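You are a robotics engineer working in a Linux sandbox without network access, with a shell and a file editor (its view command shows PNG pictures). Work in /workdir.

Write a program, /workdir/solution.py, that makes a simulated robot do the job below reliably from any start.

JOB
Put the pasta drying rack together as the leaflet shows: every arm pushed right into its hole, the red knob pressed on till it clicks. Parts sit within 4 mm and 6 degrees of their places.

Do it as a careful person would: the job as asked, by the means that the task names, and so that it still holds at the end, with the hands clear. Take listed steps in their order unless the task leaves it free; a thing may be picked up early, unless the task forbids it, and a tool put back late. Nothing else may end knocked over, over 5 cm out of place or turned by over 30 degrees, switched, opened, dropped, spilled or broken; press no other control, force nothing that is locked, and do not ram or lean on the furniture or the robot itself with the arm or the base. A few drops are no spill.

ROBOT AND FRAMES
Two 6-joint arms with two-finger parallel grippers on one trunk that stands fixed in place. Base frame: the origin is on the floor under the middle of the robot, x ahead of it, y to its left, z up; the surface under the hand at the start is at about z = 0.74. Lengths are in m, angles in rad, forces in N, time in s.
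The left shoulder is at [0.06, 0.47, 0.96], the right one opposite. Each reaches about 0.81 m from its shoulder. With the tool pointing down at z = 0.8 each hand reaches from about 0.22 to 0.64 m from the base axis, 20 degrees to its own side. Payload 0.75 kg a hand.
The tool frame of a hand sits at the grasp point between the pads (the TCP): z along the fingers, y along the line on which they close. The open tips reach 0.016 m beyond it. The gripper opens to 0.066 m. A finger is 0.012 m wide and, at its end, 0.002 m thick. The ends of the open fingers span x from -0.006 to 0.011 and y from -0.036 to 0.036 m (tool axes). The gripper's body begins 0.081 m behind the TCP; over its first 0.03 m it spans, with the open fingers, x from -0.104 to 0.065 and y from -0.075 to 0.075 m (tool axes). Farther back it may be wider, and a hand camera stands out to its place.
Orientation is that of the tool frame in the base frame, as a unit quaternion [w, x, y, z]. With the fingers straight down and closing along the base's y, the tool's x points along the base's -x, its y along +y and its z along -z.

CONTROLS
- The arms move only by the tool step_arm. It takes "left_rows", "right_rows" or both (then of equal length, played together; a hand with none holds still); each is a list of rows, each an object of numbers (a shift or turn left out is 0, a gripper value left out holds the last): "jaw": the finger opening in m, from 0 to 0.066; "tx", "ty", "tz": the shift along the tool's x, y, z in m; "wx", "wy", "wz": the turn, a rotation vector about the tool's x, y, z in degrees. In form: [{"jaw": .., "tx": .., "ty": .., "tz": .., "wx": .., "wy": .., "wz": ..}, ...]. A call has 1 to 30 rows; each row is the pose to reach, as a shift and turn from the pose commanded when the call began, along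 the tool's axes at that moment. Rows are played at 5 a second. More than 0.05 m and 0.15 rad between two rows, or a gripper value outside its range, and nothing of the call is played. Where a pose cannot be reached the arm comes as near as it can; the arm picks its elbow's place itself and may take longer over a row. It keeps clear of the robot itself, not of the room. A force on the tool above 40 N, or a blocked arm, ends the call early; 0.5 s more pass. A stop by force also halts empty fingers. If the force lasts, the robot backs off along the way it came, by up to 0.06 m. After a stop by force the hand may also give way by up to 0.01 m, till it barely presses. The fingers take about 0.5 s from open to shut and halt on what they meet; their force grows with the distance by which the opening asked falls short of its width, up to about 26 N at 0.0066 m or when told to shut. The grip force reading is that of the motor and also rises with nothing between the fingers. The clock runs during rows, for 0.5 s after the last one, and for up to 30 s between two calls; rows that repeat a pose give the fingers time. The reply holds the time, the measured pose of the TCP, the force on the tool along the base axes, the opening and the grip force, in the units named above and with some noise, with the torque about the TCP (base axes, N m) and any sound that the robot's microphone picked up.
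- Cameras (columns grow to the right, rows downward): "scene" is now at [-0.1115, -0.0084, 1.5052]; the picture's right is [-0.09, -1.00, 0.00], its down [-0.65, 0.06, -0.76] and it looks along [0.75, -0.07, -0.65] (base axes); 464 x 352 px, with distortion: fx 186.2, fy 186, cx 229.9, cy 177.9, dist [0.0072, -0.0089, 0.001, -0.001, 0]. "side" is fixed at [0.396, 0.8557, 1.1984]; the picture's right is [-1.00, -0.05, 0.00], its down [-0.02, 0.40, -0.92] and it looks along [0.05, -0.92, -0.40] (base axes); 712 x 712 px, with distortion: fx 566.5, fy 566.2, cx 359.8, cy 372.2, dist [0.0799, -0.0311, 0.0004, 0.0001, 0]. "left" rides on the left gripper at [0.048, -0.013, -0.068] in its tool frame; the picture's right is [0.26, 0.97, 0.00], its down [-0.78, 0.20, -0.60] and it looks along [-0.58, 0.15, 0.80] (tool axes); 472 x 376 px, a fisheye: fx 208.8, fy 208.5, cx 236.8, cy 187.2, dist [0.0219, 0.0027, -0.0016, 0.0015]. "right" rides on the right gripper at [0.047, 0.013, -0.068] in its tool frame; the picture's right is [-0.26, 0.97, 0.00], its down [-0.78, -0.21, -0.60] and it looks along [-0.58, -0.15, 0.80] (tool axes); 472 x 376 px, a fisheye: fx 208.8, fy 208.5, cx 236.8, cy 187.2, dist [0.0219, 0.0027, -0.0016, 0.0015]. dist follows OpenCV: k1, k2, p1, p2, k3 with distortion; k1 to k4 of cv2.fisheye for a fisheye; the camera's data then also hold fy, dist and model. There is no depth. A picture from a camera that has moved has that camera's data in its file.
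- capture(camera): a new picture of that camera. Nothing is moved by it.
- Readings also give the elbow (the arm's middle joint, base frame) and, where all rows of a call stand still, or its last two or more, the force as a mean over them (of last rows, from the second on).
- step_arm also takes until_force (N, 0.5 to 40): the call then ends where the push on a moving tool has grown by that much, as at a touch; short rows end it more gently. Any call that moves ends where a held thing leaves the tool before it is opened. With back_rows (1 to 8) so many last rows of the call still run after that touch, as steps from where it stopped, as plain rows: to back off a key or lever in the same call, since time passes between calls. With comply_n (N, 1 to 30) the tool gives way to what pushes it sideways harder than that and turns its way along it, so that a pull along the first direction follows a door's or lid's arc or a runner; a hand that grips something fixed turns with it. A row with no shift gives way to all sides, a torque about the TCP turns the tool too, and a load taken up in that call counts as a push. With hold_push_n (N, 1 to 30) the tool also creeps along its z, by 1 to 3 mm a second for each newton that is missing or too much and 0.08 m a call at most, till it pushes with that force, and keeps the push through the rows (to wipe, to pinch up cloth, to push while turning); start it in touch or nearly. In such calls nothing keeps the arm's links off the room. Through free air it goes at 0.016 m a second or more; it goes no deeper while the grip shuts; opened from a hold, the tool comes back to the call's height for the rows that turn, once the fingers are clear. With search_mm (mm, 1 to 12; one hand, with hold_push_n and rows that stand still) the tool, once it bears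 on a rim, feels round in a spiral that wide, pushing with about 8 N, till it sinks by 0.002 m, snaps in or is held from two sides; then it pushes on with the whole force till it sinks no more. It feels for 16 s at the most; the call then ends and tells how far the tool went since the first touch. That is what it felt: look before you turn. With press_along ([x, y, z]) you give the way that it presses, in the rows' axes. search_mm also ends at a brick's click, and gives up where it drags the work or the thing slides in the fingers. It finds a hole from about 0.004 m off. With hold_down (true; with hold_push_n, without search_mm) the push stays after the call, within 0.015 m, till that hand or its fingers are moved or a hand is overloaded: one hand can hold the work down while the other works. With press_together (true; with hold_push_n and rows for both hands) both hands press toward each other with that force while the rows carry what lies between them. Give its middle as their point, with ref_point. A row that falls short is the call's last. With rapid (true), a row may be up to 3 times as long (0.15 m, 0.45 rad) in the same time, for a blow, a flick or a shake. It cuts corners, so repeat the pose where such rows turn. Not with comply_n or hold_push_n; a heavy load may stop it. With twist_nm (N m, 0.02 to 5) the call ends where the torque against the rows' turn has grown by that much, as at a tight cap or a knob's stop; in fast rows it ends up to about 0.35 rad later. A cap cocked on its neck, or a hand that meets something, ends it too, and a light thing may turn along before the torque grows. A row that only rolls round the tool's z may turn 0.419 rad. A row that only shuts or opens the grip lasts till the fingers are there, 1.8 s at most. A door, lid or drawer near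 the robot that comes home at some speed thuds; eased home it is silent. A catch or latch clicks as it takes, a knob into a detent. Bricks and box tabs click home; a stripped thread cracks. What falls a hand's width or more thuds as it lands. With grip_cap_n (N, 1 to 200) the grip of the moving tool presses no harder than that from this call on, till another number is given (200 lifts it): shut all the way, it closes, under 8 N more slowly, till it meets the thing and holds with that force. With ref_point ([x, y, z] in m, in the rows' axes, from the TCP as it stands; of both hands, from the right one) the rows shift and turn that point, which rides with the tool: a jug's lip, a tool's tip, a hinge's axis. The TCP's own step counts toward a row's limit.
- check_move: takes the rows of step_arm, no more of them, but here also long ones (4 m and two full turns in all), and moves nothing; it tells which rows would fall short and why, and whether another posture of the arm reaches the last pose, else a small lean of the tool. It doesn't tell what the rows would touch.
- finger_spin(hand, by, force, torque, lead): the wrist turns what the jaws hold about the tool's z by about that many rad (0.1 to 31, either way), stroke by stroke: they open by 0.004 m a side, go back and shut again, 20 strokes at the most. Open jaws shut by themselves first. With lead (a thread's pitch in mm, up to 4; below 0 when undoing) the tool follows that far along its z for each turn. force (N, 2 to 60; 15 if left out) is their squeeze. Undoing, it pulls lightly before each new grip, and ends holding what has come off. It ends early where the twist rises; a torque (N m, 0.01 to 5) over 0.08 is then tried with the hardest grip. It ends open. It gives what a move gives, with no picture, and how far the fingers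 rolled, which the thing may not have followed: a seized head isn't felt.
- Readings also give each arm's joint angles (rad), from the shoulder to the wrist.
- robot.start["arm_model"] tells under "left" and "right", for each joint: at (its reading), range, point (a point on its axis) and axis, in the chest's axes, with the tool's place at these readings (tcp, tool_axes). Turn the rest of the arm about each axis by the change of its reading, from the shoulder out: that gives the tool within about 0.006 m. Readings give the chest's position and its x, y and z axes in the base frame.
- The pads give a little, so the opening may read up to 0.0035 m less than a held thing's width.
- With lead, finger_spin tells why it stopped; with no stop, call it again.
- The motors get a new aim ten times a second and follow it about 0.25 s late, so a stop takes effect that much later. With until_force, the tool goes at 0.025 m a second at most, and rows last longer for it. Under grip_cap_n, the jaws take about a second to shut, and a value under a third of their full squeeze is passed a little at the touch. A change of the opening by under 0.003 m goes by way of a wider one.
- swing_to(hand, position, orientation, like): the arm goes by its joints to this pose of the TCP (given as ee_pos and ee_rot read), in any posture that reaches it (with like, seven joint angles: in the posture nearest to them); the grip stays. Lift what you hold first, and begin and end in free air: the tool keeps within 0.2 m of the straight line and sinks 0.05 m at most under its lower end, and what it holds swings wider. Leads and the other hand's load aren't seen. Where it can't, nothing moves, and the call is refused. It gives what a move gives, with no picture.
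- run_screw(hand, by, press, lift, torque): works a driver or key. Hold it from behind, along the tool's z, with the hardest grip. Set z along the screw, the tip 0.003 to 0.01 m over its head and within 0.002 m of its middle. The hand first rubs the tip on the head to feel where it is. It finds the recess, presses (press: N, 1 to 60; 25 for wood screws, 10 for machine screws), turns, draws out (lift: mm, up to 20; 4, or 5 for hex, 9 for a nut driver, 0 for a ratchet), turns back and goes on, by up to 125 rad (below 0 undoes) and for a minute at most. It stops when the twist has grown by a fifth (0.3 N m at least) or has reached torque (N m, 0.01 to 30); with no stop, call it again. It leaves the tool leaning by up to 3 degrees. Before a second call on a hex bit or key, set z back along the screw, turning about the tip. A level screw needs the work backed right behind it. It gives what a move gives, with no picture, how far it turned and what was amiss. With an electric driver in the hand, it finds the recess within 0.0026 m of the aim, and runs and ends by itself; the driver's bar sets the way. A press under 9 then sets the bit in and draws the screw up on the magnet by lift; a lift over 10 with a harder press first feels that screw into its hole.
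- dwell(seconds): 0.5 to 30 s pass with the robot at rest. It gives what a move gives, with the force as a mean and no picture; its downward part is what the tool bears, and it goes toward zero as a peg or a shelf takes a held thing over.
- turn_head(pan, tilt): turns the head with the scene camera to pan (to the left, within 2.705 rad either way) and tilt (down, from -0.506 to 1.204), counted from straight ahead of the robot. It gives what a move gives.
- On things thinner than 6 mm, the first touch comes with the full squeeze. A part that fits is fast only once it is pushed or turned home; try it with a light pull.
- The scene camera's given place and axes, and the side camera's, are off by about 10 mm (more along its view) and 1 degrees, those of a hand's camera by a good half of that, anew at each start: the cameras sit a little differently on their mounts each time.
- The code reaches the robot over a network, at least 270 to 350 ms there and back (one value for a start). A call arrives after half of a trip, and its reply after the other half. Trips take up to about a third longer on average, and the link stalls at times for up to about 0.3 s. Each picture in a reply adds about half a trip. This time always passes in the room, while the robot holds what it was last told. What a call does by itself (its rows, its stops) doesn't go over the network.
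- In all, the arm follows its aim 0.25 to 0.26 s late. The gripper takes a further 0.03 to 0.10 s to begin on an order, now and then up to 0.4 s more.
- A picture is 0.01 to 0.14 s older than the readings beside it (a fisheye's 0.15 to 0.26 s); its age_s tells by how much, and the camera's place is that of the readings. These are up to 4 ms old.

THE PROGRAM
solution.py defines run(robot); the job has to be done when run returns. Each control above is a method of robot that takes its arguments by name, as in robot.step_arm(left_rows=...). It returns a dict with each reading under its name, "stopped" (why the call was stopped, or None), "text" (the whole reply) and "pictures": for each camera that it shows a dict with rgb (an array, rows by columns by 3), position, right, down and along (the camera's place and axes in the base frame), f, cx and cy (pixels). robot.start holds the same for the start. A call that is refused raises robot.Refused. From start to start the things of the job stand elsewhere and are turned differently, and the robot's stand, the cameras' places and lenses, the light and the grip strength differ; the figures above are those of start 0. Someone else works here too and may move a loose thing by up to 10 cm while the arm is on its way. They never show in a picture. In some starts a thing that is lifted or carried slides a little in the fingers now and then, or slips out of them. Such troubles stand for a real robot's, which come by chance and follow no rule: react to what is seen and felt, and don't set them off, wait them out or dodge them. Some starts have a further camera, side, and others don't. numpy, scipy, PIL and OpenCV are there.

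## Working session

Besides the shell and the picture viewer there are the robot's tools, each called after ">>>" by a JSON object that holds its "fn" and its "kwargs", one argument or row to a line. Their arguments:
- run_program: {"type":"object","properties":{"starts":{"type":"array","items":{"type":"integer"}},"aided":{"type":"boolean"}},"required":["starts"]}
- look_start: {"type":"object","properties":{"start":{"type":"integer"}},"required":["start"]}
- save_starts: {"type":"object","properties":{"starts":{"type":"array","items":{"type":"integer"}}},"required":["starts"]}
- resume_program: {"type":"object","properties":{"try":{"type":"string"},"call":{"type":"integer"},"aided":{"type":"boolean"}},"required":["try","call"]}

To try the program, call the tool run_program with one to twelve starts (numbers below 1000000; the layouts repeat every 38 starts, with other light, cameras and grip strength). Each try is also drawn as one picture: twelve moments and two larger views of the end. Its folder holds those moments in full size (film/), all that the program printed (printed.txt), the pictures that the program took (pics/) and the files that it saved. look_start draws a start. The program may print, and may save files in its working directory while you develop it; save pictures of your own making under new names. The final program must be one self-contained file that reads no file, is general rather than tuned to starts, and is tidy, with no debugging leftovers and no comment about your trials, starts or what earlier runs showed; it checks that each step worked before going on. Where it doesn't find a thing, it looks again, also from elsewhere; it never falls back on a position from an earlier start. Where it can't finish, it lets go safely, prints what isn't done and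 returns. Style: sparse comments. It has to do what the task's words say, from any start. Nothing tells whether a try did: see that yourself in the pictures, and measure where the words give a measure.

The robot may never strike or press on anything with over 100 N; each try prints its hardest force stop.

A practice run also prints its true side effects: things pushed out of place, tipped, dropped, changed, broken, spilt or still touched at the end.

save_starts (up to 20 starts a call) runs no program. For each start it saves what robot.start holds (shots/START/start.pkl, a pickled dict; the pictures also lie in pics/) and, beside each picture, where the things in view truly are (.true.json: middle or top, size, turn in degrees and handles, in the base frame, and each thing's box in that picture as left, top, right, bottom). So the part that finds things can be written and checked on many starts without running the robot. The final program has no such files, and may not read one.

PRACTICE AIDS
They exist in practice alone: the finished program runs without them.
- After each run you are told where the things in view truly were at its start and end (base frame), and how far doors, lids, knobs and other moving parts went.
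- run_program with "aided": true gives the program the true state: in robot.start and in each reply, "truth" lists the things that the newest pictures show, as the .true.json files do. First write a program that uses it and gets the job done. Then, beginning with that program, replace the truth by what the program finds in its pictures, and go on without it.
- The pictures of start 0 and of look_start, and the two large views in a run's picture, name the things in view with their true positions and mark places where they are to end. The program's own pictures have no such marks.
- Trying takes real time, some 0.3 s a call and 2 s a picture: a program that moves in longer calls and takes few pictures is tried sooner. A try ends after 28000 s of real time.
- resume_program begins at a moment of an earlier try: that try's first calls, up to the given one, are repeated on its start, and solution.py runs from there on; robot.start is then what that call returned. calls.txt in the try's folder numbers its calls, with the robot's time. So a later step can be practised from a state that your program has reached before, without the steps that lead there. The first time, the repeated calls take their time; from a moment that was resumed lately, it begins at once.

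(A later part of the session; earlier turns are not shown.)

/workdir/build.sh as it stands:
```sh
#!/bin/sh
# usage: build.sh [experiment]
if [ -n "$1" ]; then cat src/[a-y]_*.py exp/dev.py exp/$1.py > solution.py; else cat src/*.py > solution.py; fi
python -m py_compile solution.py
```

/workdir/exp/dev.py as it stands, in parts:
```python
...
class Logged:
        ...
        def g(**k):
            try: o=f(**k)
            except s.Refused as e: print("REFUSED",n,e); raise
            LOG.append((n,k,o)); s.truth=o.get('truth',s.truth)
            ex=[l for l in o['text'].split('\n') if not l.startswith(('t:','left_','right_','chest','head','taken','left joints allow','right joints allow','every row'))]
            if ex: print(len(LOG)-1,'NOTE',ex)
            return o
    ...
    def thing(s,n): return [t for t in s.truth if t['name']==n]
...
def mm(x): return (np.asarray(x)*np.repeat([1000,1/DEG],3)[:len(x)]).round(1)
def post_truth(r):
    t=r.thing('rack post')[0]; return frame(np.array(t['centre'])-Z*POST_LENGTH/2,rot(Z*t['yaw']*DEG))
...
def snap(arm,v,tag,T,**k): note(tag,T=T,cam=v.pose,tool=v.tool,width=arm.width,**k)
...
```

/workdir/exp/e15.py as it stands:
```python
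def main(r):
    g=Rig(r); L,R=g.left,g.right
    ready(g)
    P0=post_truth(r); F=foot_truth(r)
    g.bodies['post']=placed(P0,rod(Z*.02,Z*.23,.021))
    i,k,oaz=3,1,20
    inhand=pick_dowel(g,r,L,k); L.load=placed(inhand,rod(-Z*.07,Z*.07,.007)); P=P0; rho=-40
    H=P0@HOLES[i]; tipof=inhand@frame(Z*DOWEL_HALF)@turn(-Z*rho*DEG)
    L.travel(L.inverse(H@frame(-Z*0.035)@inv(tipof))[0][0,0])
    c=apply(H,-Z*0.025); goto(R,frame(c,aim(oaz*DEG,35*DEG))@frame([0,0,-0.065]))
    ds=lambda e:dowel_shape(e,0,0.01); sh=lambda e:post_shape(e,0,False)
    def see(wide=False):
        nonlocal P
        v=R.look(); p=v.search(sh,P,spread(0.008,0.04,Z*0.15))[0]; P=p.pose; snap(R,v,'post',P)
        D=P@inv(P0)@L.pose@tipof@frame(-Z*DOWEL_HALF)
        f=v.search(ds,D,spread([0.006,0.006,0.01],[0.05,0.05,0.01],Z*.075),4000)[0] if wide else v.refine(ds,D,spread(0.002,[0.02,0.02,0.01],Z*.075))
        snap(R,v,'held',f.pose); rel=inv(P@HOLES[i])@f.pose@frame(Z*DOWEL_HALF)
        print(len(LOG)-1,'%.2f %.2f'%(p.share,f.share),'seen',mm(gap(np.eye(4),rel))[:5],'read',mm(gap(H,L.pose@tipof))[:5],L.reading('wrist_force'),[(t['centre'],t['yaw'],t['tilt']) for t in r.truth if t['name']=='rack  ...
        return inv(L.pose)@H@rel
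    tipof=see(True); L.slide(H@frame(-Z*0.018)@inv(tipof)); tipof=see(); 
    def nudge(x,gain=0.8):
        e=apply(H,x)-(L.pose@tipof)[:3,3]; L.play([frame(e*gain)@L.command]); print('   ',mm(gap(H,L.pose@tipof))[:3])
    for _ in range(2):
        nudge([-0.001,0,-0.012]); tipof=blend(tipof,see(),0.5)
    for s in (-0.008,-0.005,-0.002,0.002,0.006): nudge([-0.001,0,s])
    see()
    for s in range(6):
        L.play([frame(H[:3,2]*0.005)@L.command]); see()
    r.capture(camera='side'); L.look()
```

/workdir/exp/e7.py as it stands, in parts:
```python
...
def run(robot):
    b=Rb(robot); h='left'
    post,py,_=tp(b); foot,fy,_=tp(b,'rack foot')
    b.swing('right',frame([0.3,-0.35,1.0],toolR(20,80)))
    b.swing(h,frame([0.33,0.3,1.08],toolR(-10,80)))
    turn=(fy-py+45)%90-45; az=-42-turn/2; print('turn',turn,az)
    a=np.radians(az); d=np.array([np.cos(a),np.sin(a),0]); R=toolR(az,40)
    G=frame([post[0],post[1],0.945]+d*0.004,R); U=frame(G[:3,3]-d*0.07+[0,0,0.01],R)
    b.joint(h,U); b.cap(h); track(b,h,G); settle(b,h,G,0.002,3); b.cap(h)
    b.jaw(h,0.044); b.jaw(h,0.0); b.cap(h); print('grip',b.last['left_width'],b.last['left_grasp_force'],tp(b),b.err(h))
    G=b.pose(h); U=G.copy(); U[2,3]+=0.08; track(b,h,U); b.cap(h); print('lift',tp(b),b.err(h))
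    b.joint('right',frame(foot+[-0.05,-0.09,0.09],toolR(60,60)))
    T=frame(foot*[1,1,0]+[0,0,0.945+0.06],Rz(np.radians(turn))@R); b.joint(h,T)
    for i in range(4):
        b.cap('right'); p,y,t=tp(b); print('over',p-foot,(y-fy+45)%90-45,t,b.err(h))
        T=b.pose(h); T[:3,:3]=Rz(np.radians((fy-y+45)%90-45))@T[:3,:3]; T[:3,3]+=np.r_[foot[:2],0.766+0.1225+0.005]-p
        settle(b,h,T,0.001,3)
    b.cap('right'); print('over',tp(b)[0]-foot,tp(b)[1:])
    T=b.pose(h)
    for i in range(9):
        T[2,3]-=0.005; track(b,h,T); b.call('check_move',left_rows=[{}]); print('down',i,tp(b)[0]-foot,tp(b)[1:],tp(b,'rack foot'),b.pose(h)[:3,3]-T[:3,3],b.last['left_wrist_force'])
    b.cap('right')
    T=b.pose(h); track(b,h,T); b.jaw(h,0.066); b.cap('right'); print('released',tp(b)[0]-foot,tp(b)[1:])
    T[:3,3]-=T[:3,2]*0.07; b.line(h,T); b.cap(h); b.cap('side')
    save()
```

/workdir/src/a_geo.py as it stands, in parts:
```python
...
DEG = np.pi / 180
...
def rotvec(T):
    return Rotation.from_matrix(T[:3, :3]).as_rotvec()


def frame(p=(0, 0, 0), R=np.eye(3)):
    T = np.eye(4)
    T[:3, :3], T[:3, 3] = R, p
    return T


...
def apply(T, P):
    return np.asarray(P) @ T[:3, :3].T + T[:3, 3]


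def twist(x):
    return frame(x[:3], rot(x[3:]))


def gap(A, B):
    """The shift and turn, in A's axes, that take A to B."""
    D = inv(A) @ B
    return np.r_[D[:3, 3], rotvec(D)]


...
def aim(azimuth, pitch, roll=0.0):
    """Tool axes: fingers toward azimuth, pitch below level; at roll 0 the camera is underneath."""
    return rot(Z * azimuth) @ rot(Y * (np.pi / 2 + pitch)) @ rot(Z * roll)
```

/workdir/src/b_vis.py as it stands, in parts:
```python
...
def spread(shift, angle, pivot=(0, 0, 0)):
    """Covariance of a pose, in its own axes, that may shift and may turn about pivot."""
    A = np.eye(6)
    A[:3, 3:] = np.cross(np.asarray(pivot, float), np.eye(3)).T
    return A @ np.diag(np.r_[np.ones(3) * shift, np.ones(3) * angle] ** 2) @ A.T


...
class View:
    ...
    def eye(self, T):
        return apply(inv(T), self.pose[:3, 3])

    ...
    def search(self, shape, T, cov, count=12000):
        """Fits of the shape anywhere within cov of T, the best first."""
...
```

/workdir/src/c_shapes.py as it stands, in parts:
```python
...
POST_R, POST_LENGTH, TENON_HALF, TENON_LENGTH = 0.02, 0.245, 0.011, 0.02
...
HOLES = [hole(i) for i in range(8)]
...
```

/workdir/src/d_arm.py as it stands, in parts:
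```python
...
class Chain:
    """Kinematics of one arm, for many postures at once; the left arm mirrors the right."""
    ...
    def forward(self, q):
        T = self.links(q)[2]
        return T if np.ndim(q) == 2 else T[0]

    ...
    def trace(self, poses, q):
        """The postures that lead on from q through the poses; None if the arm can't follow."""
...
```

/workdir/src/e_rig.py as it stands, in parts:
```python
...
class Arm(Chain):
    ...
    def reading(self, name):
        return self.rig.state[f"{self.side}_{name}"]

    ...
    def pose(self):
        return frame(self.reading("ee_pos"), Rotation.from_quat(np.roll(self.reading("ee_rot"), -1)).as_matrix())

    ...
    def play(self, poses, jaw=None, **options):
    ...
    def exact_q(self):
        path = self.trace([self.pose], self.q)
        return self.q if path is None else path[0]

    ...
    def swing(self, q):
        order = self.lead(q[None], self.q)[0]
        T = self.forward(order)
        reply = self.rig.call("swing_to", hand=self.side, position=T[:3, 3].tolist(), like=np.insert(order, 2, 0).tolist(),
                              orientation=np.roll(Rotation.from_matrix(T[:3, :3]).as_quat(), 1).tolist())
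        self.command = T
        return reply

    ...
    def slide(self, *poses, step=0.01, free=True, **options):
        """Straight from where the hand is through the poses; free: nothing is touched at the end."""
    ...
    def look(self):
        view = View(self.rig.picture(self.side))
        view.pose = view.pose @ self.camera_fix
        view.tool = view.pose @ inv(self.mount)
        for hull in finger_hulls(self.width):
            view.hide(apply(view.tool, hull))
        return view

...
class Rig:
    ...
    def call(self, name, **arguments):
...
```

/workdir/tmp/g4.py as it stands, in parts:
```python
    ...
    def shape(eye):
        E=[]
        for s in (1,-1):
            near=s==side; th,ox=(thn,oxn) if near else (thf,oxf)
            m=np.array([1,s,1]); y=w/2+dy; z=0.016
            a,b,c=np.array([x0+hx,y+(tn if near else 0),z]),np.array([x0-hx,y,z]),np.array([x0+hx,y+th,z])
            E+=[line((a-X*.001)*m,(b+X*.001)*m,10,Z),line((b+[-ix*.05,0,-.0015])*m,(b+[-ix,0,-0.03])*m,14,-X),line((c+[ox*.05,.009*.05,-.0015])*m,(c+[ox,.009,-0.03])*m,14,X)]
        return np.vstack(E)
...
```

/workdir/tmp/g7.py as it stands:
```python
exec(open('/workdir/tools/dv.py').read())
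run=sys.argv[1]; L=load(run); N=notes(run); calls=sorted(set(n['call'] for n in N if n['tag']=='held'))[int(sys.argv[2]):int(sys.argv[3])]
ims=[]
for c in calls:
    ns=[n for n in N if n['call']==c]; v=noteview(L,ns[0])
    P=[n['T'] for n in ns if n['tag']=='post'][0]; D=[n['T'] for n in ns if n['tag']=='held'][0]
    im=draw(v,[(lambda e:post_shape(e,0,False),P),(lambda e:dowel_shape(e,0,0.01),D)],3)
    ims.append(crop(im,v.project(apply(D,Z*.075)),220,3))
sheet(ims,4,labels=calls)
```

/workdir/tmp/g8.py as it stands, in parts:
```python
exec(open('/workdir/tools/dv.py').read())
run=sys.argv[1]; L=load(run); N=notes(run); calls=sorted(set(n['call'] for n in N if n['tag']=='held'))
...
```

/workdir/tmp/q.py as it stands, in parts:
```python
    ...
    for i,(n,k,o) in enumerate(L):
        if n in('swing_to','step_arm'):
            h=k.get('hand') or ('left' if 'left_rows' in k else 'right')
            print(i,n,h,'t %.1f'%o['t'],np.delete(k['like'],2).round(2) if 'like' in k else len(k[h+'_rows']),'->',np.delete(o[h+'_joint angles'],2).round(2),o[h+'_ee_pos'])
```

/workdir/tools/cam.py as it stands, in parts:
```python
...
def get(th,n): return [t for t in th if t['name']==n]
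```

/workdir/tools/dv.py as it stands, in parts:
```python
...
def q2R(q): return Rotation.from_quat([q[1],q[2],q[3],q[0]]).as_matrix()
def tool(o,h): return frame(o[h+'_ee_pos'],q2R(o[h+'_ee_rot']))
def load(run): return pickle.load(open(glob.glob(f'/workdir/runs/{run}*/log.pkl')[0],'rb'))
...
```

View /workdir/tmp/a.png

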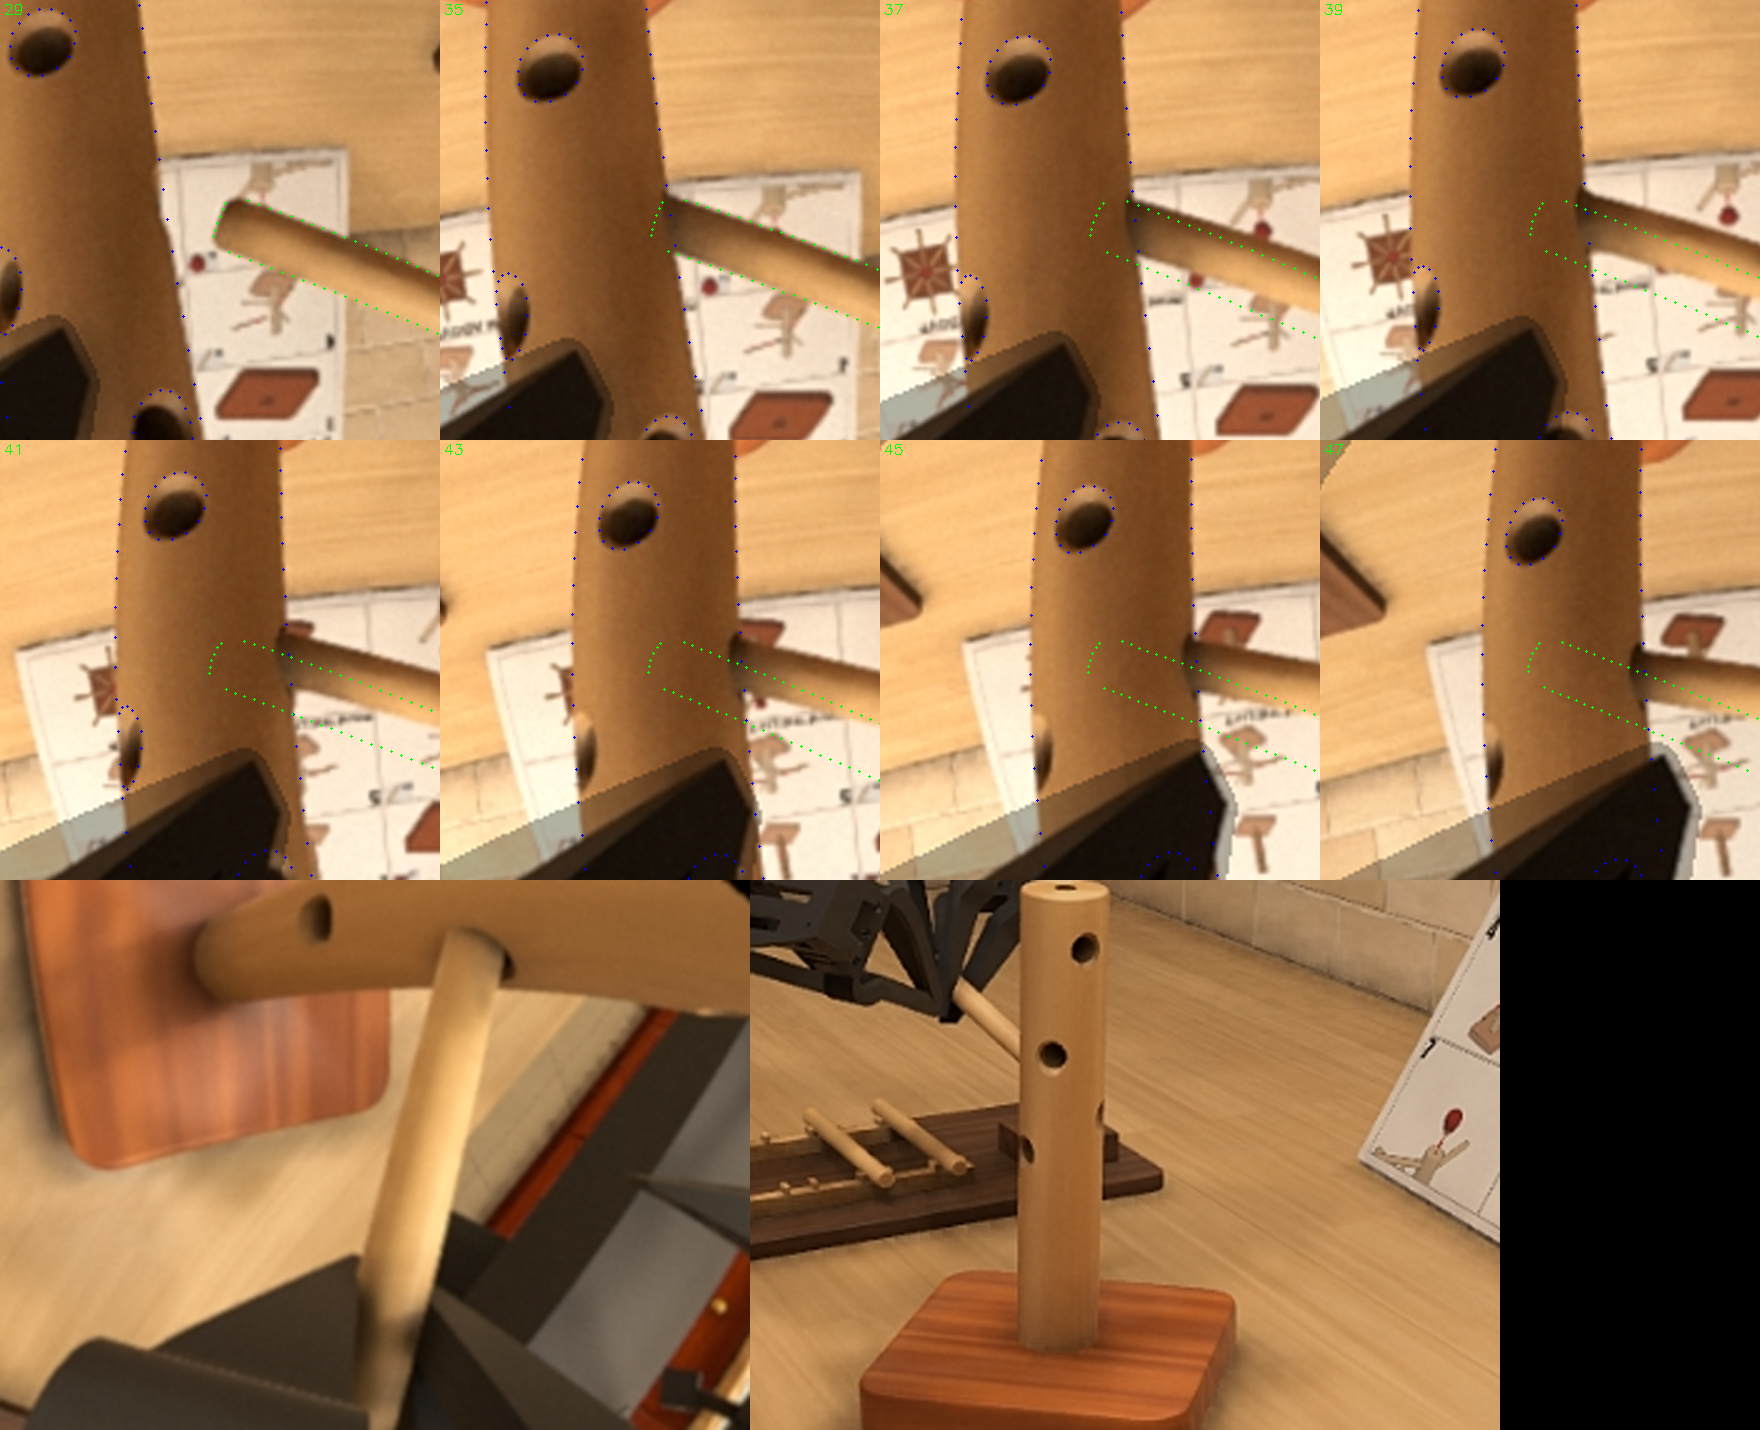

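```bash
cd /workdir && python - <<'E'
s=open('exp/e15.py').read()
a=s.index("    for s in (-0.008")
s=s[:a]+'''    Rh=aim(oaz*DEG,60*DEG); top=frame(apply(P,Z*POST_LENGTH),Rh)@frame([-0.009,0,-0.016])
    R.slide(frame(Z*0.03)@R.pose@frame(-Z*0.01)); R.slide(frame(Z*0.03)@top,jaw=0.0); 
    v=R.look(); P=v.search(sh,P,spread(0.008,0.04,Z*0.15))[0].pose; snap(R,v,'post',P); top=frame(apply(P,Z*POST_LENGTH),Rh)@frame([-0.009,0,-0.016])
    R.slide(frame(Z*0.004)@top); see()
    o=g.call('step_arm',right_rows=[{}]*12,hold_push_n=18,hold_down=True,press_along=(R.command[:3,:3].T@-Z).tolist()); print(mm(gap(top,R.pose)),R.reading('wrist_force'))
    see()
    for s in (-0.012,-0.008,-0.005,-0.002,0.002,0.006): nudge([-0.001,0,s])
    see()
    for s in range(9):
        L.play([frame(H[:3,2]*0.005)@L.command]); see(); print('      cmd',mm(gap(H,L.command@tipof))[:3],R.reading('wrist_force'),[t['foot_top_z'] for t in r.truth if t['name']=='drying arm' and t['centre'][2]>.8])
    r.capture(camera='side'); L.look()
'''
open('exp/e16.py','w').write(s)
E
./build.sh e16
```

```text
(no output)
```

>>> {"fn": "resume_program", "kwargs": {
  "try": "014_start30",
  "call": 49,
  "aided": true
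}}

```text
start 30: the program ran to its end; ended at 151 s after 64 calls; force stops 0; side effects: rack arm3 is still touched; rack post is still touched; picture: runs/025_start30/film.png
truly, at the start (base frame, m): rack foot middle [0.433, 0.023, 0.753], turned -39.0 degrees; rack post middle [0.514, 0.197, 0.862], turned 94.0 degrees; drying arm middle [0.349, 0.33, 0.77], turned -90.0 degrees; drying arm middle [0.375, -0.248, 0.77], turned -97.0 degrees; drying arm middle [0.397, 0.33, 0.77], turned -90.0 degrees; drying arm middle [0.423, -0.253, 0.77], turned -97.0 degrees; drying arm middle [0.445, 0.33, 0.77], turned -90.0 degrees; drying arm middle [0.471, -0.259, 0.77], turned -97.0 degrees; drying arm middle [0.493, 0.33, 0.77], turned -90.0 degrees; drying arm middle [0.518, -0.264, 0.77], turned -97.0 degrees; top knob middle [0.623, -0.289, 0.773], turned 30.0 degrees; drying board middle [0.475, 0.33, 0.756], turned -90.0 degrees; drying board middle [0.498, -0.262, 0.754], turned -97.0 degrees
truly, at the end (base frame, m): rack foot middle [0.435, 0.021, 0.753], turned -38.0 degrees; rack post middle [0.442, 0.018, 0.868], turned 52.0 degrees; drying arm middle [0.349, 0.33, 0.77], turned -90.0 degrees; drying arm middle [0.375, -0.248, 0.77], turned -97.0 degrees; drying arm middle [0.445, 0.094, 0.937], turned -92.0 degrees; drying arm middle [0.423, -0.253, 0.77], turned -97.0 degrees; drying arm middle [0.445, 0.33, 0.77], turned -90.0 degrees; drying arm middle [0.471, -0.259, 0.77], turned -97.0 degrees; drying arm middle [0.493, 0.33, 0.77], turned -90.0 degrees; drying arm middle [0.518, -0.264, 0.77], turned -97.0 degrees; top knob middle [0.623, -0.289, 0.773], turned 30.0 degrees; drying board middle [0.475, 0.33, 0.756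], turned -90.0 degrees; drying board middle [0.498, -0.262, 0.754], turned -97.0 degrees; pasta rack leaflet middle [0.846, 0.006, 0.873], turned -94.0 degrees
9 -10.6  -0.3   0.1] [-3.2, 1.9, 0.1] [([0.433, 0.023, 0.753], -38.0, 0), ([0.422, 0.116, 0.943], -82.0, 40)]
    [ -0.3   1.3 -10.4]
    [-0.1 -0.1 -8.7]
    [-1.6 -1.2 -7.2]
    [-0.9 -0.2 -3.4]
    [-0.9  0.8  0.6]
    [-0.1  1.7  3.1]
44 0.87 0.78 seen [-0.8 -0.8  2.5 -1.   0.6] read [-0.1  1.7  3.1 -0.6  0.3] [-10.8, 8.6, 0.3] [([0.433, 0.023, 0.753], -38.0, 0), ([0.423, 0.104, 0.936], -82.0, 41)]
46 0.85 0.39 seen [-1.2  4.7  4.8 -0.   0.6] read [-1.4  5.   4.9 -0.9  0. ] [-13.9, 11.4, 2.4] [([0.433, 0.023, 0.753], -38.0, 0), ([0.427, 0.102, 0.936], -83.0, 41)]
      cmd [-11.7   0.6  10.5] [2.7, 4.5, 21.4] [[0.891, 0.981]]
48 0.67 0.48 seen [ 0.1  9.1  6.3 -1.  -0.2] read [-0.2  8.9  6.7 -1.  -0.2] [-14.1, 14.1, 4.0] [([0.433, 0.023, 0.753], -38.0, 0), ([0.431, 0.102, 0.933], -85.0, 40)]
      cmd [-11.7   0.6  15.5] [3.9, 3.8, 22.7] [[0.891, 0.976]]
50 0.64 0.47 seen [ 0.3  9.4  9.1 -1.4 -0.3] read [-0.4 10.9  8.2 -1.1 -0.2] [-14.7, 16.8, 5.0] [([0.433, 0.023, 0.753], -38.0, 0), ([0.433, 0.101, 0.933], -86.0, 40)]
      cmd [-11.7   0.6  20.5] [1.6, 2.0, 23.5] [[0.891, 0.976]]
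52 0.63 0.27 seen [-1.4 13.6  9.  -1.1 -0.6] read [-1.3 12.8  9.3 -0.7 -0.3] [-16.4, 21.0, 7.5] [([0.433, 0.023, 0.753], -38.0, 0), ([0.435, 0.1, 0.933], -86.0, 40)]
      cmd [-11.7   0.6  25.5] [3.2, 0.6, 23.0] [[0.891, 0.975]]
54 0.64 0.33 seen [-3.  14.3 12.2 -1.3 -0.9] read [-3.3 15.4 11.8 -0.8 -0.7] [-17.0, 22.2, 11.9] [([0.433, 0.022, 0.753], -38.0, 0), ([0.437, 0.099, 0.934], -87.0, 41)]
      cmd [-11.7   0.6  30.5] [3.0, -0.6, 21.1] [[0.891, 0.976]]
56 0.64 0.29 seen [-5.8 17.5 15.4  0.1 -0.3] read [-5.1 17.7 13.8 -0.7 -1. ] [-17.3, 25.4, 14.1] [([0.434, 0.022, 0.753], -38.0, 0), ([0.44, 0.097, 0.935], -89.0, 43)]
      cmd [-11.7   0.6  35.5] [4.6, 4.0, 25.3] [[0.891, 0.978]]
58 0.65 0.23 seen [-7.5 20.7 17.  -1.1 -1.7] read [-6.8 19.7 17.3 -0.7 -1.4] [-18.0, 25.2, 15.4] [([0.434, 0.022, 0.753], -38.0, 0), ([0.442, 0.096, 0.935], -90.0, 45)]
      cmd [-11.7   0.6  40.5] [1.3, -3.1, 21.7] [[0.891, 0.979]]
60 0.62 0.25 seen [-8.  20.5 19.8 -0.4 -1.6] read [-8.1 20.2 20.4 -0.6 -1.8] [-16.2, 25.9, 16.8] [([0.434, 0.022, 0.753], -38.0, 0), ([0.444, 0.095, 0.936], -91.0, 46)]
      cmd [-11.7   0.6  45.5] [1.6, -3.6, 22.4] [[0.891, 0.981]]
62 0.64 0.26 seen [-8.7 19.9 24.8 -0.6 -2. ] read [-9.  19.9 25.6 -0.5 -1.9] [-17.0, 25.5, 16.1] [([0.434, 0.021, 0.753], -38.0, 0), ([0.445, 0.095, 0.937], -92.0, 47)]
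      cmd [-11.7   0.6  50.5] [0.6, -4.0, 23.0] [[0.891, 0.982]]
```

```bash
cd /workdir && cat runs/025*/printed.txt | cut -c1-230 | sed -n 10,30p
```

```text
    [ -1.1   1.8 -12.4]
30 0.72 0.93 seen [ -0.5   1.6 -12.   -0.4   0.3] read [ -1.1   1.8 -12.4  -0.2   0.1] [-13.0, 7.4, -0.1] [([0.433, 0.023, 0.753], -38.0, 0), ([0.422, 0.117, 0.943], -82.0, 40)]
35 0.90 0.85 seen [ -1.7   1.8 -11.2  -0.7   0.1] read [ -0.8   1.5 -10.9  -0.3   0.1] [-4.0, 2.1, -0.6] [([0.433, 0.023, 0.753], -38.0, 0), ([0.423, 0.116, 0.943], -82.0, 40)]
[ 0.8 -0.1  4.5 -2.2 -4.1  0.5] [5.0, 7.4, 18.9]
37 0.88 0.92 seen [-2.1 -0.1 -9.2 -0.8  0.4] read [ -0.7   1.9 -10.6  -0.3   0.1] [-3.2, 1.9, 0.1] [([0.433, 0.023, 0.753], -38.0, 0), ([0.422, 0.116, 0.943], -82.0, 40)]
    [ -0.3   1.3 -10.4]
    [-0.1 -0.1 -8.7]
    [-1.6 -1.2 -7.2]
    [-0.9 -0.2 -3.4]
    [-0.9  0.8  0.6]
    [-0.1  1.7  3.1]
44 0.87 0.78 seen [-0.8 -0.8  2.5 -1.   0.6] read [-0.1  1.7  3.1 -0.6  0.3] [-10.8, 8.6, 0.3] [([0.433, 0.023, 0.753], -38.0, 0), ([0.423, 0.104, 0.936], -82.0, 41)]
46 0.85 0.39 seen [-1.2  4.7  4.8 -0.   0.6] read [-1.4  5.   4.9 -0.9  0. ] [-13.9, 11.4, 2.4] [([0.433, 0.023, 0.753], -38.0, 0), ([0.427, 0.102, 0.936], -83.0, 41)]
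      cmd [-11.7   0.6  10.5] [2.7, 4.5, 21.4] [[0.891, 0.981]]
48 0.67 0.48 seen [ 0.1  9.1  6.3 -1.  -0.2] read [-0.2  8.9  6.7 -1.  -0.2] [-14.1, 14.1, 4.0] [([0.433, 0.023, 0.753], -38.0, 0), ([0.431, 0.102, 0.933], -85.0, 40)]
      cmd [-11.7   0.6  15.5] [3.9, 3.8, 22.7] [[0.891, 0.976]]
50 0.64 0.47 seen [ 0.3  9.4  9.1 -1.4 -0.3] read [-0.4 10.9  8.2 -1.1 -0.2] [-14.7, 16.8, 5.0] [([0.433, 0.023, 0.753], -38.0, 0), ([0.433, 0.101, 0.933], -86.0, 40)]
      cmd [-11.7   0.6  20.5] [1.6, 2.0, 23.5] [[0.891, 0.976]]
52 0.63 0.27 seen [-1.4 13.6  9.  -1.1 -0.6] read [-1.3 12.8  9.3 -0.7 -0.3] [-16.4, 21.0, 7.5] [([0.433, 0.023, 0.753], -38.0, 0), ([0.435, 0.1, 0.933], -86.0, 40)]
      cmd [-11.7   0.6  25.5] [3.2, 0.6, 23.0] [[0.891, 0.975]]
54 0.64 0.33 seen [-3.  14.3 12.2 -1.3 -0.9] read [-3.3 15.4 11.8 -0.8 -0.7] [-17.0, 22.2, 11.9] [([0.433, 0.022, 0.753], -38.0, 0), ([0.437, 0.099, 0.934], -87.0, 41)]
```

```bash
cd /workdir && python tmp/g7.py 025 4 12 && python - <<'E'
import cv2,glob,numpy as np
a=cv2.imread('/workdir/tmp/a.png'); f=sorted(glob.glob('/workdir/runs/025*/pics/*left.png'))[-1]; s=sorted(glob.glob('/workdir/runs/025*/pics/*side.png'))[-1]
b=cv2.resize(cv2.imread(f)[:220,100:400],None,fx=2.5,fy=2.5,interpolation=cv2.INTER_CUBIC); c=cv2.resize(cv2.imread(s)[240:460,200:500],None,fx=2.5,fy=2.5,interpolation=cv2.INTER_CUBIC)
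r=np.hstack([b,c]); r=cv2.copyMakeBorder(r,0,0,0,a.shape[1]-r.shape[1],0); cv2.imwrite('/workdir/tmp/a.png',np.vstack([a,r]))
E
```

```text
(no output)
```

View /workdir/tmp/a.png

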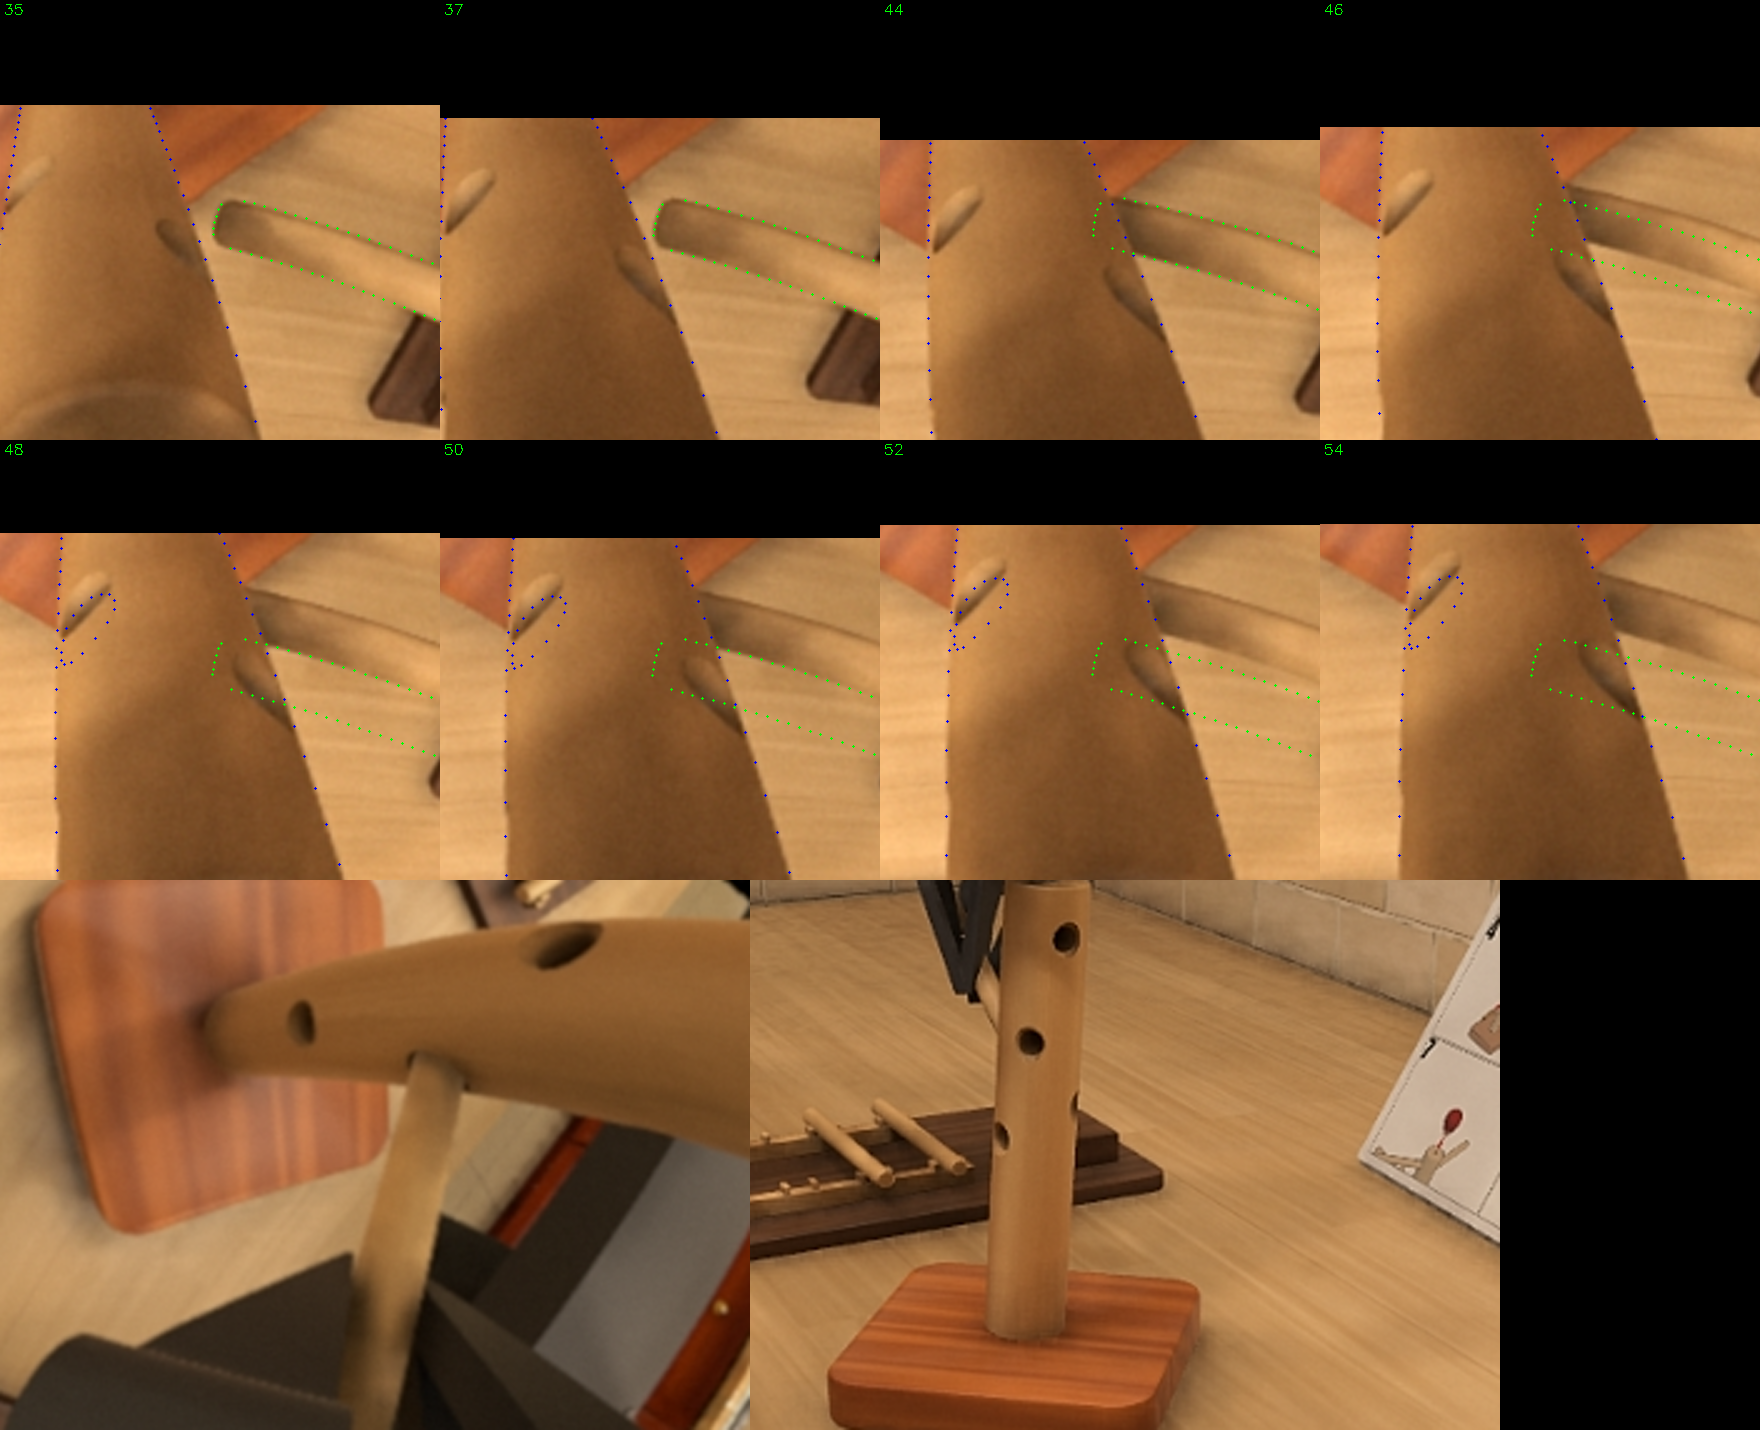

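```bash
cd /workdir && cat > tmp/k.py <<'E'
exec(open('/workdir/tools/dv.py').read())
def jac(C,q):
    T=C.forward(q); Ts=C.forward(q+np.eye(6)*1e-5)
    return np.array([np.r_[B[:3,3]-T[:3,3],rotvec(B@inv(T))] for B in Ts]).T/1e-5
for run,side in (('025','left'),('025','right'),('024','left')):
    L=load(run); C=Chain(side); cmd=None; rows=[]
    for n,k,o in L:
        if n=='swing_to' and k['hand']==side: cmd=frame(k['position'],q2R(k['orientation']))
        if n=='step_arm' and side+'_rows' in k and cmd is not None:
            if 'hold_push_n' in k: cmd=None; continue
            x=k[side+'_rows'][-1]; cmd=cmd@twist(np.array([x.get(a,0) for a in ('tx','ty','tz','wx','wy','wz')])*np.repeat([1,DEG],3))
            q=np.delete(o[side+'_joint angles'],2); qa=C.trace([tool(o,side)],q)[0]; qc=C.trace([cmd],q)[0]
            tau=jac(C,q).T@np.r_[o[side+'_wrist_force'],o[side+'_moment']]
            rows.append(np.r_[qa-qc,tau])
    R=np.array(rows); print(run,side)
    if run=='025' and side=='left': print((R[-14:]*np.repeat([1000,1],6)).round(2))
    for j in range(6):
        p=np.polyfit(R[:,j],R[:,6+j],1); print(j,p.round(2),'res %.3f'%np.std(np.polyval(p,R[:,j])-R[:,6+j]),'range %.3f'%np.ptp(R[:,j]))
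E
python tmp/k.py
```

```text
025 left
[[ -2.52  13.11   5.96 -10.84   1.39  -5.69  -0.4   -0.93  -1.44   0.17  -0.56  -0.01]
 [ -2.28   7.56  10.36 -11.16   3.78  -3.39   1.58   0.82   3.27  -0.52   2.53  -0.03]
 [ -2.96   6.48  12.17 -11.18   3.58  -4.34   1.39   0.16   3.05  -0.49   2.86  -0.  ]
 [ -3.71   7.39   9.2  -12.71   5.35  -1.97   1.13   0.62   3.48  -0.68   3.     0.  ]
 [ -9.04   5.26  13.38 -11.08   5.34  -3.42   0.91   0.39   3.26  -0.66   3.01   0.01]
 [-15.77   0.11  13.52 -12.07   5.56  -8.47   0.77  -1.12   3.03  -0.58   3.31  -0.09]
 [-26.51  -0.37  14.47  -9.79   8.3  -15.99  -0.14  -1.75   3.04  -0.69   3.8   -0.12]
 [-33.06  -5.39  16.84 -10.71  12.2  -20.48  -0.88  -2.19   3.18  -0.88   4.25  -0.16]
 [-39.92  -4.24   6.27 -12.16  27.84 -27.29  -1.73  -3.43   3.2   -0.97   5.12  -0.29]
 [-45.28  -8.82   6.15 -10.88  27.94 -34.19  -1.85  -5.65   2.2   -0.6    5.57  -0.38]
 [-51.8   -8.7   -1.91  -8.28  37.52 -40.4   -2.89  -6.84   1.85  -0.74   6.01  -0.5 ]
 [-56.1  -10.32  -3.31  -4.86  37.54 -46.9   -2.47  -7.52   1.53  -0.32   6.2   -0.57]
 [-59.71 -15.5    2.12  -1.29  37.19 -56.68  -3.3   -8.11   1.02  -0.32   6.22  -0.57]
 [-58.2  -16.49   2.2   -1.29  36.48 -59.78  -2.81  -7.92   1.08  -0.17   6.14  -0.64]]
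0 [59.39  0.76] res 0.767 range 0.063
1 [224.68  -2.61] res 1.625 range 0.043
2 [192.21   0.44] res 1.288 range 0.020
3 [34.52 -0.13] res 0.283 range 0.014
4 [157.96   0.76] res 1.254 range 0.039
5 [10.04 -0.01] res 0.069 range 0.078
025 right
0 [-392.77   -0.88] res 0.635 range 0.003
1 [-29.46   2.86] res 1.695 range 0.035
2 [578.76  -1.31] res 1.473 range 0.014
3 [-175.11    0.42] res 0.179 range 0.003
4 [-1098.08     5.01] res 1.734 range 0.007
5 [-12.74  -0.03] res 0.020 range 0.006
024 left
0 [-23.     0.71] res 0.515 range 0.019
1 [208.67  -1.51] res 0.786 range 0.016
2 [117.04   1.09] res 1.275 range 0.015
3 [67.67 -0.08] res 0.189 range 0.012
4 [183.41   1.47] res 0.579 range 0.023
5 [ 7.2  -0.01] res 0.046 range 0.036
```

```bash
cd /workdir && cat >> tmp/k.py <<'E'
L=load('025'); C=Chain('left'); K=np.array([43,265,227,78,37,10.4]); side='left'; cmd=None; base=None
for i,(n,k,o) in enumerate(L):
    if n=='swing_to' and k['hand']==side: cmd=frame(k['position'],q2R(k['orientation']))
    if n=='step_arm' and side+'_rows' in k and cmd is not None:
        x=k[side+'_rows'][-1]; cmd=cmd@twist(np.array([x.get(a,0) for a in ('tx','ty','tz','wx','wy','wz')])*np.repeat([1,DEG],3))
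        q=np.delete(o[side+'_joint angles'],2); qa=C.trace([tool(o,side)],q)[0]; qc=C.trace([cmd],q)[0]
        if i==42: base=qa-qc
        if i>42:
            J=jac(C,q); r=tool(o,side)[:3,:3]@np.array([0.06,0,0.06]); Jt=J[:3]+np.cross(J[3:].T,r).T
            tau=K*(qa-qc-base); F=np.linalg.lstsq(Jt.T,tau,rcond=None)[0]; print(i,F.round(1),(tau-Jt.T@F).round(2),o['left_wrist_force'],o['left_moment'])
print(np.linalg.eigh(Jt@np.diag(1/K)@Jt.T*1000))
E
python tmp/k.py | tail -15
```

```text
4 [183.41   1.47] res 0.579 range 0.023
5 [ 7.2  -0.01] res 0.046 range 0.036
43 [-1.2  1.9  0.7] [-0.06 -0.29  0.64  0.26 -0.5   0.02] [-10.8, 8.6, 0.3] [0.24, 0.16, -0.18]
45 [-1.9  3.6  3. ] [ 0.02 -0.54  0.98  0.09 -0.85  0.02] [-13.9, 11.4, 2.4] [-0.06, -0.3, 0.06]
47 [-2.1  4.7  3.3] [-0.1  -0.52  1.13  0.4  -0.9  -0.07] [-14.1, 14.1, 4.0] [-0.13, -0.14, -0.01]
49 [-3.5  7.2  5.4] [-0.04 -0.85  1.66  0.33 -1.39 -0.04] [-14.7, 16.8, 5.0] [-0.18, -0.09, -0.06]
51 [-1.4  5.7  5.9] [-0.01 -0.07  0.14  0.   -0.13 -0.15] [-16.4, 21.0, 7.5] [-0.32, -0.03, -0.18]
53 [-2.   7.   7.9] [ 0.02 -0.25  0.44 -0.03 -0.4  -0.16] [-17.0, 22.2, 11.9] [-0.32, 0.01, -0.31]
55 [-0.4  5.7  8.6] [-0.02  0.34 -0.62 -0.06  0.5  -0.24] [-17.3, 25.4, 14.1] [-0.41, -0.02, -0.4]
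57 [-0.2  5.8  9.4] [-0.08  0.4  -0.64  0.09  0.54 -0.29] [-18.0, 25.2, 15.4] [-0.53, 0.08, -0.48]
59 [-2.4  8.5 11.2] [-0.13 -0.11  0.41  0.35 -0.27 -0.3 ] [-16.2, 25.9, 16.8] [-0.5, 0.26, -0.59]
61 [-2.6  8.7 11.5] [-0.11 -0.17  0.49  0.29 -0.35 -0.31] [-17.0, 25.5, 16.1] [-0.62, 0.15, -0.56]
EighResult(eigenvalues=array([1.317 , 2.7434, 9.359 ]), eigenvectors=array([[ 0.432 ,  0.4086, -0.804 ],
       [-0.6346, -0.4957, -0.5929],
       [-0.6408,  0.7664,  0.0451]]))
```

```bash
cd /workdir && cat >> tools/dv.py <<'E'
def commands(L,upto):
    cmd={s:tool(L[0][2],s) for s in ('left','right')}
    for n,k,o in L[:upto+1]:
        if n=='swing_to': cmd[k['hand']]=frame(k['position'],q2R(k['orientation']))
        for s in cmd:
            if n=='step_arm' and s+'_rows' in k:
                x=k[s+'_rows'][-1]; cmd[s]=cmd[s]@twist(np.array([x.get(a,0) for a in ('tx','ty','tz','wx','wy','wz')])*np.repeat([1,DEG],3))
    return cmd
E
python - <<'E'
exec(open('/workdir/tools/dv.py').read())
L=load('025'); c=commands(L,42)
open('/workdir/exp/e17.py','w').write('CMD=np.array(%r)\n'%c['left'].tolist()+'''
K=np.array([60,265,227,78,50,10.4])
def jac(C,q,p):
    Ts=C.forward(np.vstack([q,q+np.eye(6)*1e-5])); P=Ts[:,:3,:3]@p+Ts[:,:3,3]
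    return (P[1:]-P[0]).T/1e-5
def main(r):
    g=Rig(r); L,R=g.left,g.right; L.command=CMD; r.capture(camera='left')
    H=post_truth(r)@HOLES[3]; d=H[:3,2]; T0=L.pose; q0=L.exact_q(); off=L.trace([CMD],q0)[0]-q0; tip=apply(inv(T0),H[:3,3]); fix=np.zeros(6)
    def report():
        r.capture(camera='left'); t=[t for t in r.thing('drying arm') if t['centre'][2]>.8][0]; p=r.thing('rack post')[0]; f=r.thing('rack foot')[0]
        ax=np.array(p['centre'])+(np.array(p['centre'])-f['centre'])*0.25; rad=norm((t['centre']-ax)[:2])
        print(' moved',mm(gap(H,L.pose@inv(T0)@H)),'depth %.1f'%(1000*(0.075-(rad-0.02)/0.866)),L.reading('wrist_force'),t['centre'],t['yaw'],t['foot_top_z'],p['centre'],p['tilt'],f['centre'])
    s=0
    for F in (0,2,4,6,8,10,12,14,16,18,20,22,24):
        s=max(s,gap(H,L.pose@inv(T0)@H)[2]); q=L.trace([frame(d*(s+0.002))@T0],q0)[0]
        L.play([L.forward(q+off+fix+jac(L,q,tip).T@(d*F)/K)])
        s1=gap(H,L.pose@inv(T0)@H)[2]; fix+=0.5*(L.trace([frame(d*s1)@T0],q0)[0]-L.exact_q())
        print(F,end=''); report()
    r.capture(camera='side')
''')
E
./build.sh e17; grep -n "" runs/025_start30/calls.txt | sed -n 88,96p
```

```text
88:88 125.1 s step_arm
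89:89 126.2 s step_arm
90:90 127.3 s step_arm
91:91 128.4 s step_arm
92:92 129.5 s step_arm
93:93 129.9 s capture
94:94 131.5 s step_arm
95:95 131.9 s capture
96:96 133.6 s step_arm
```

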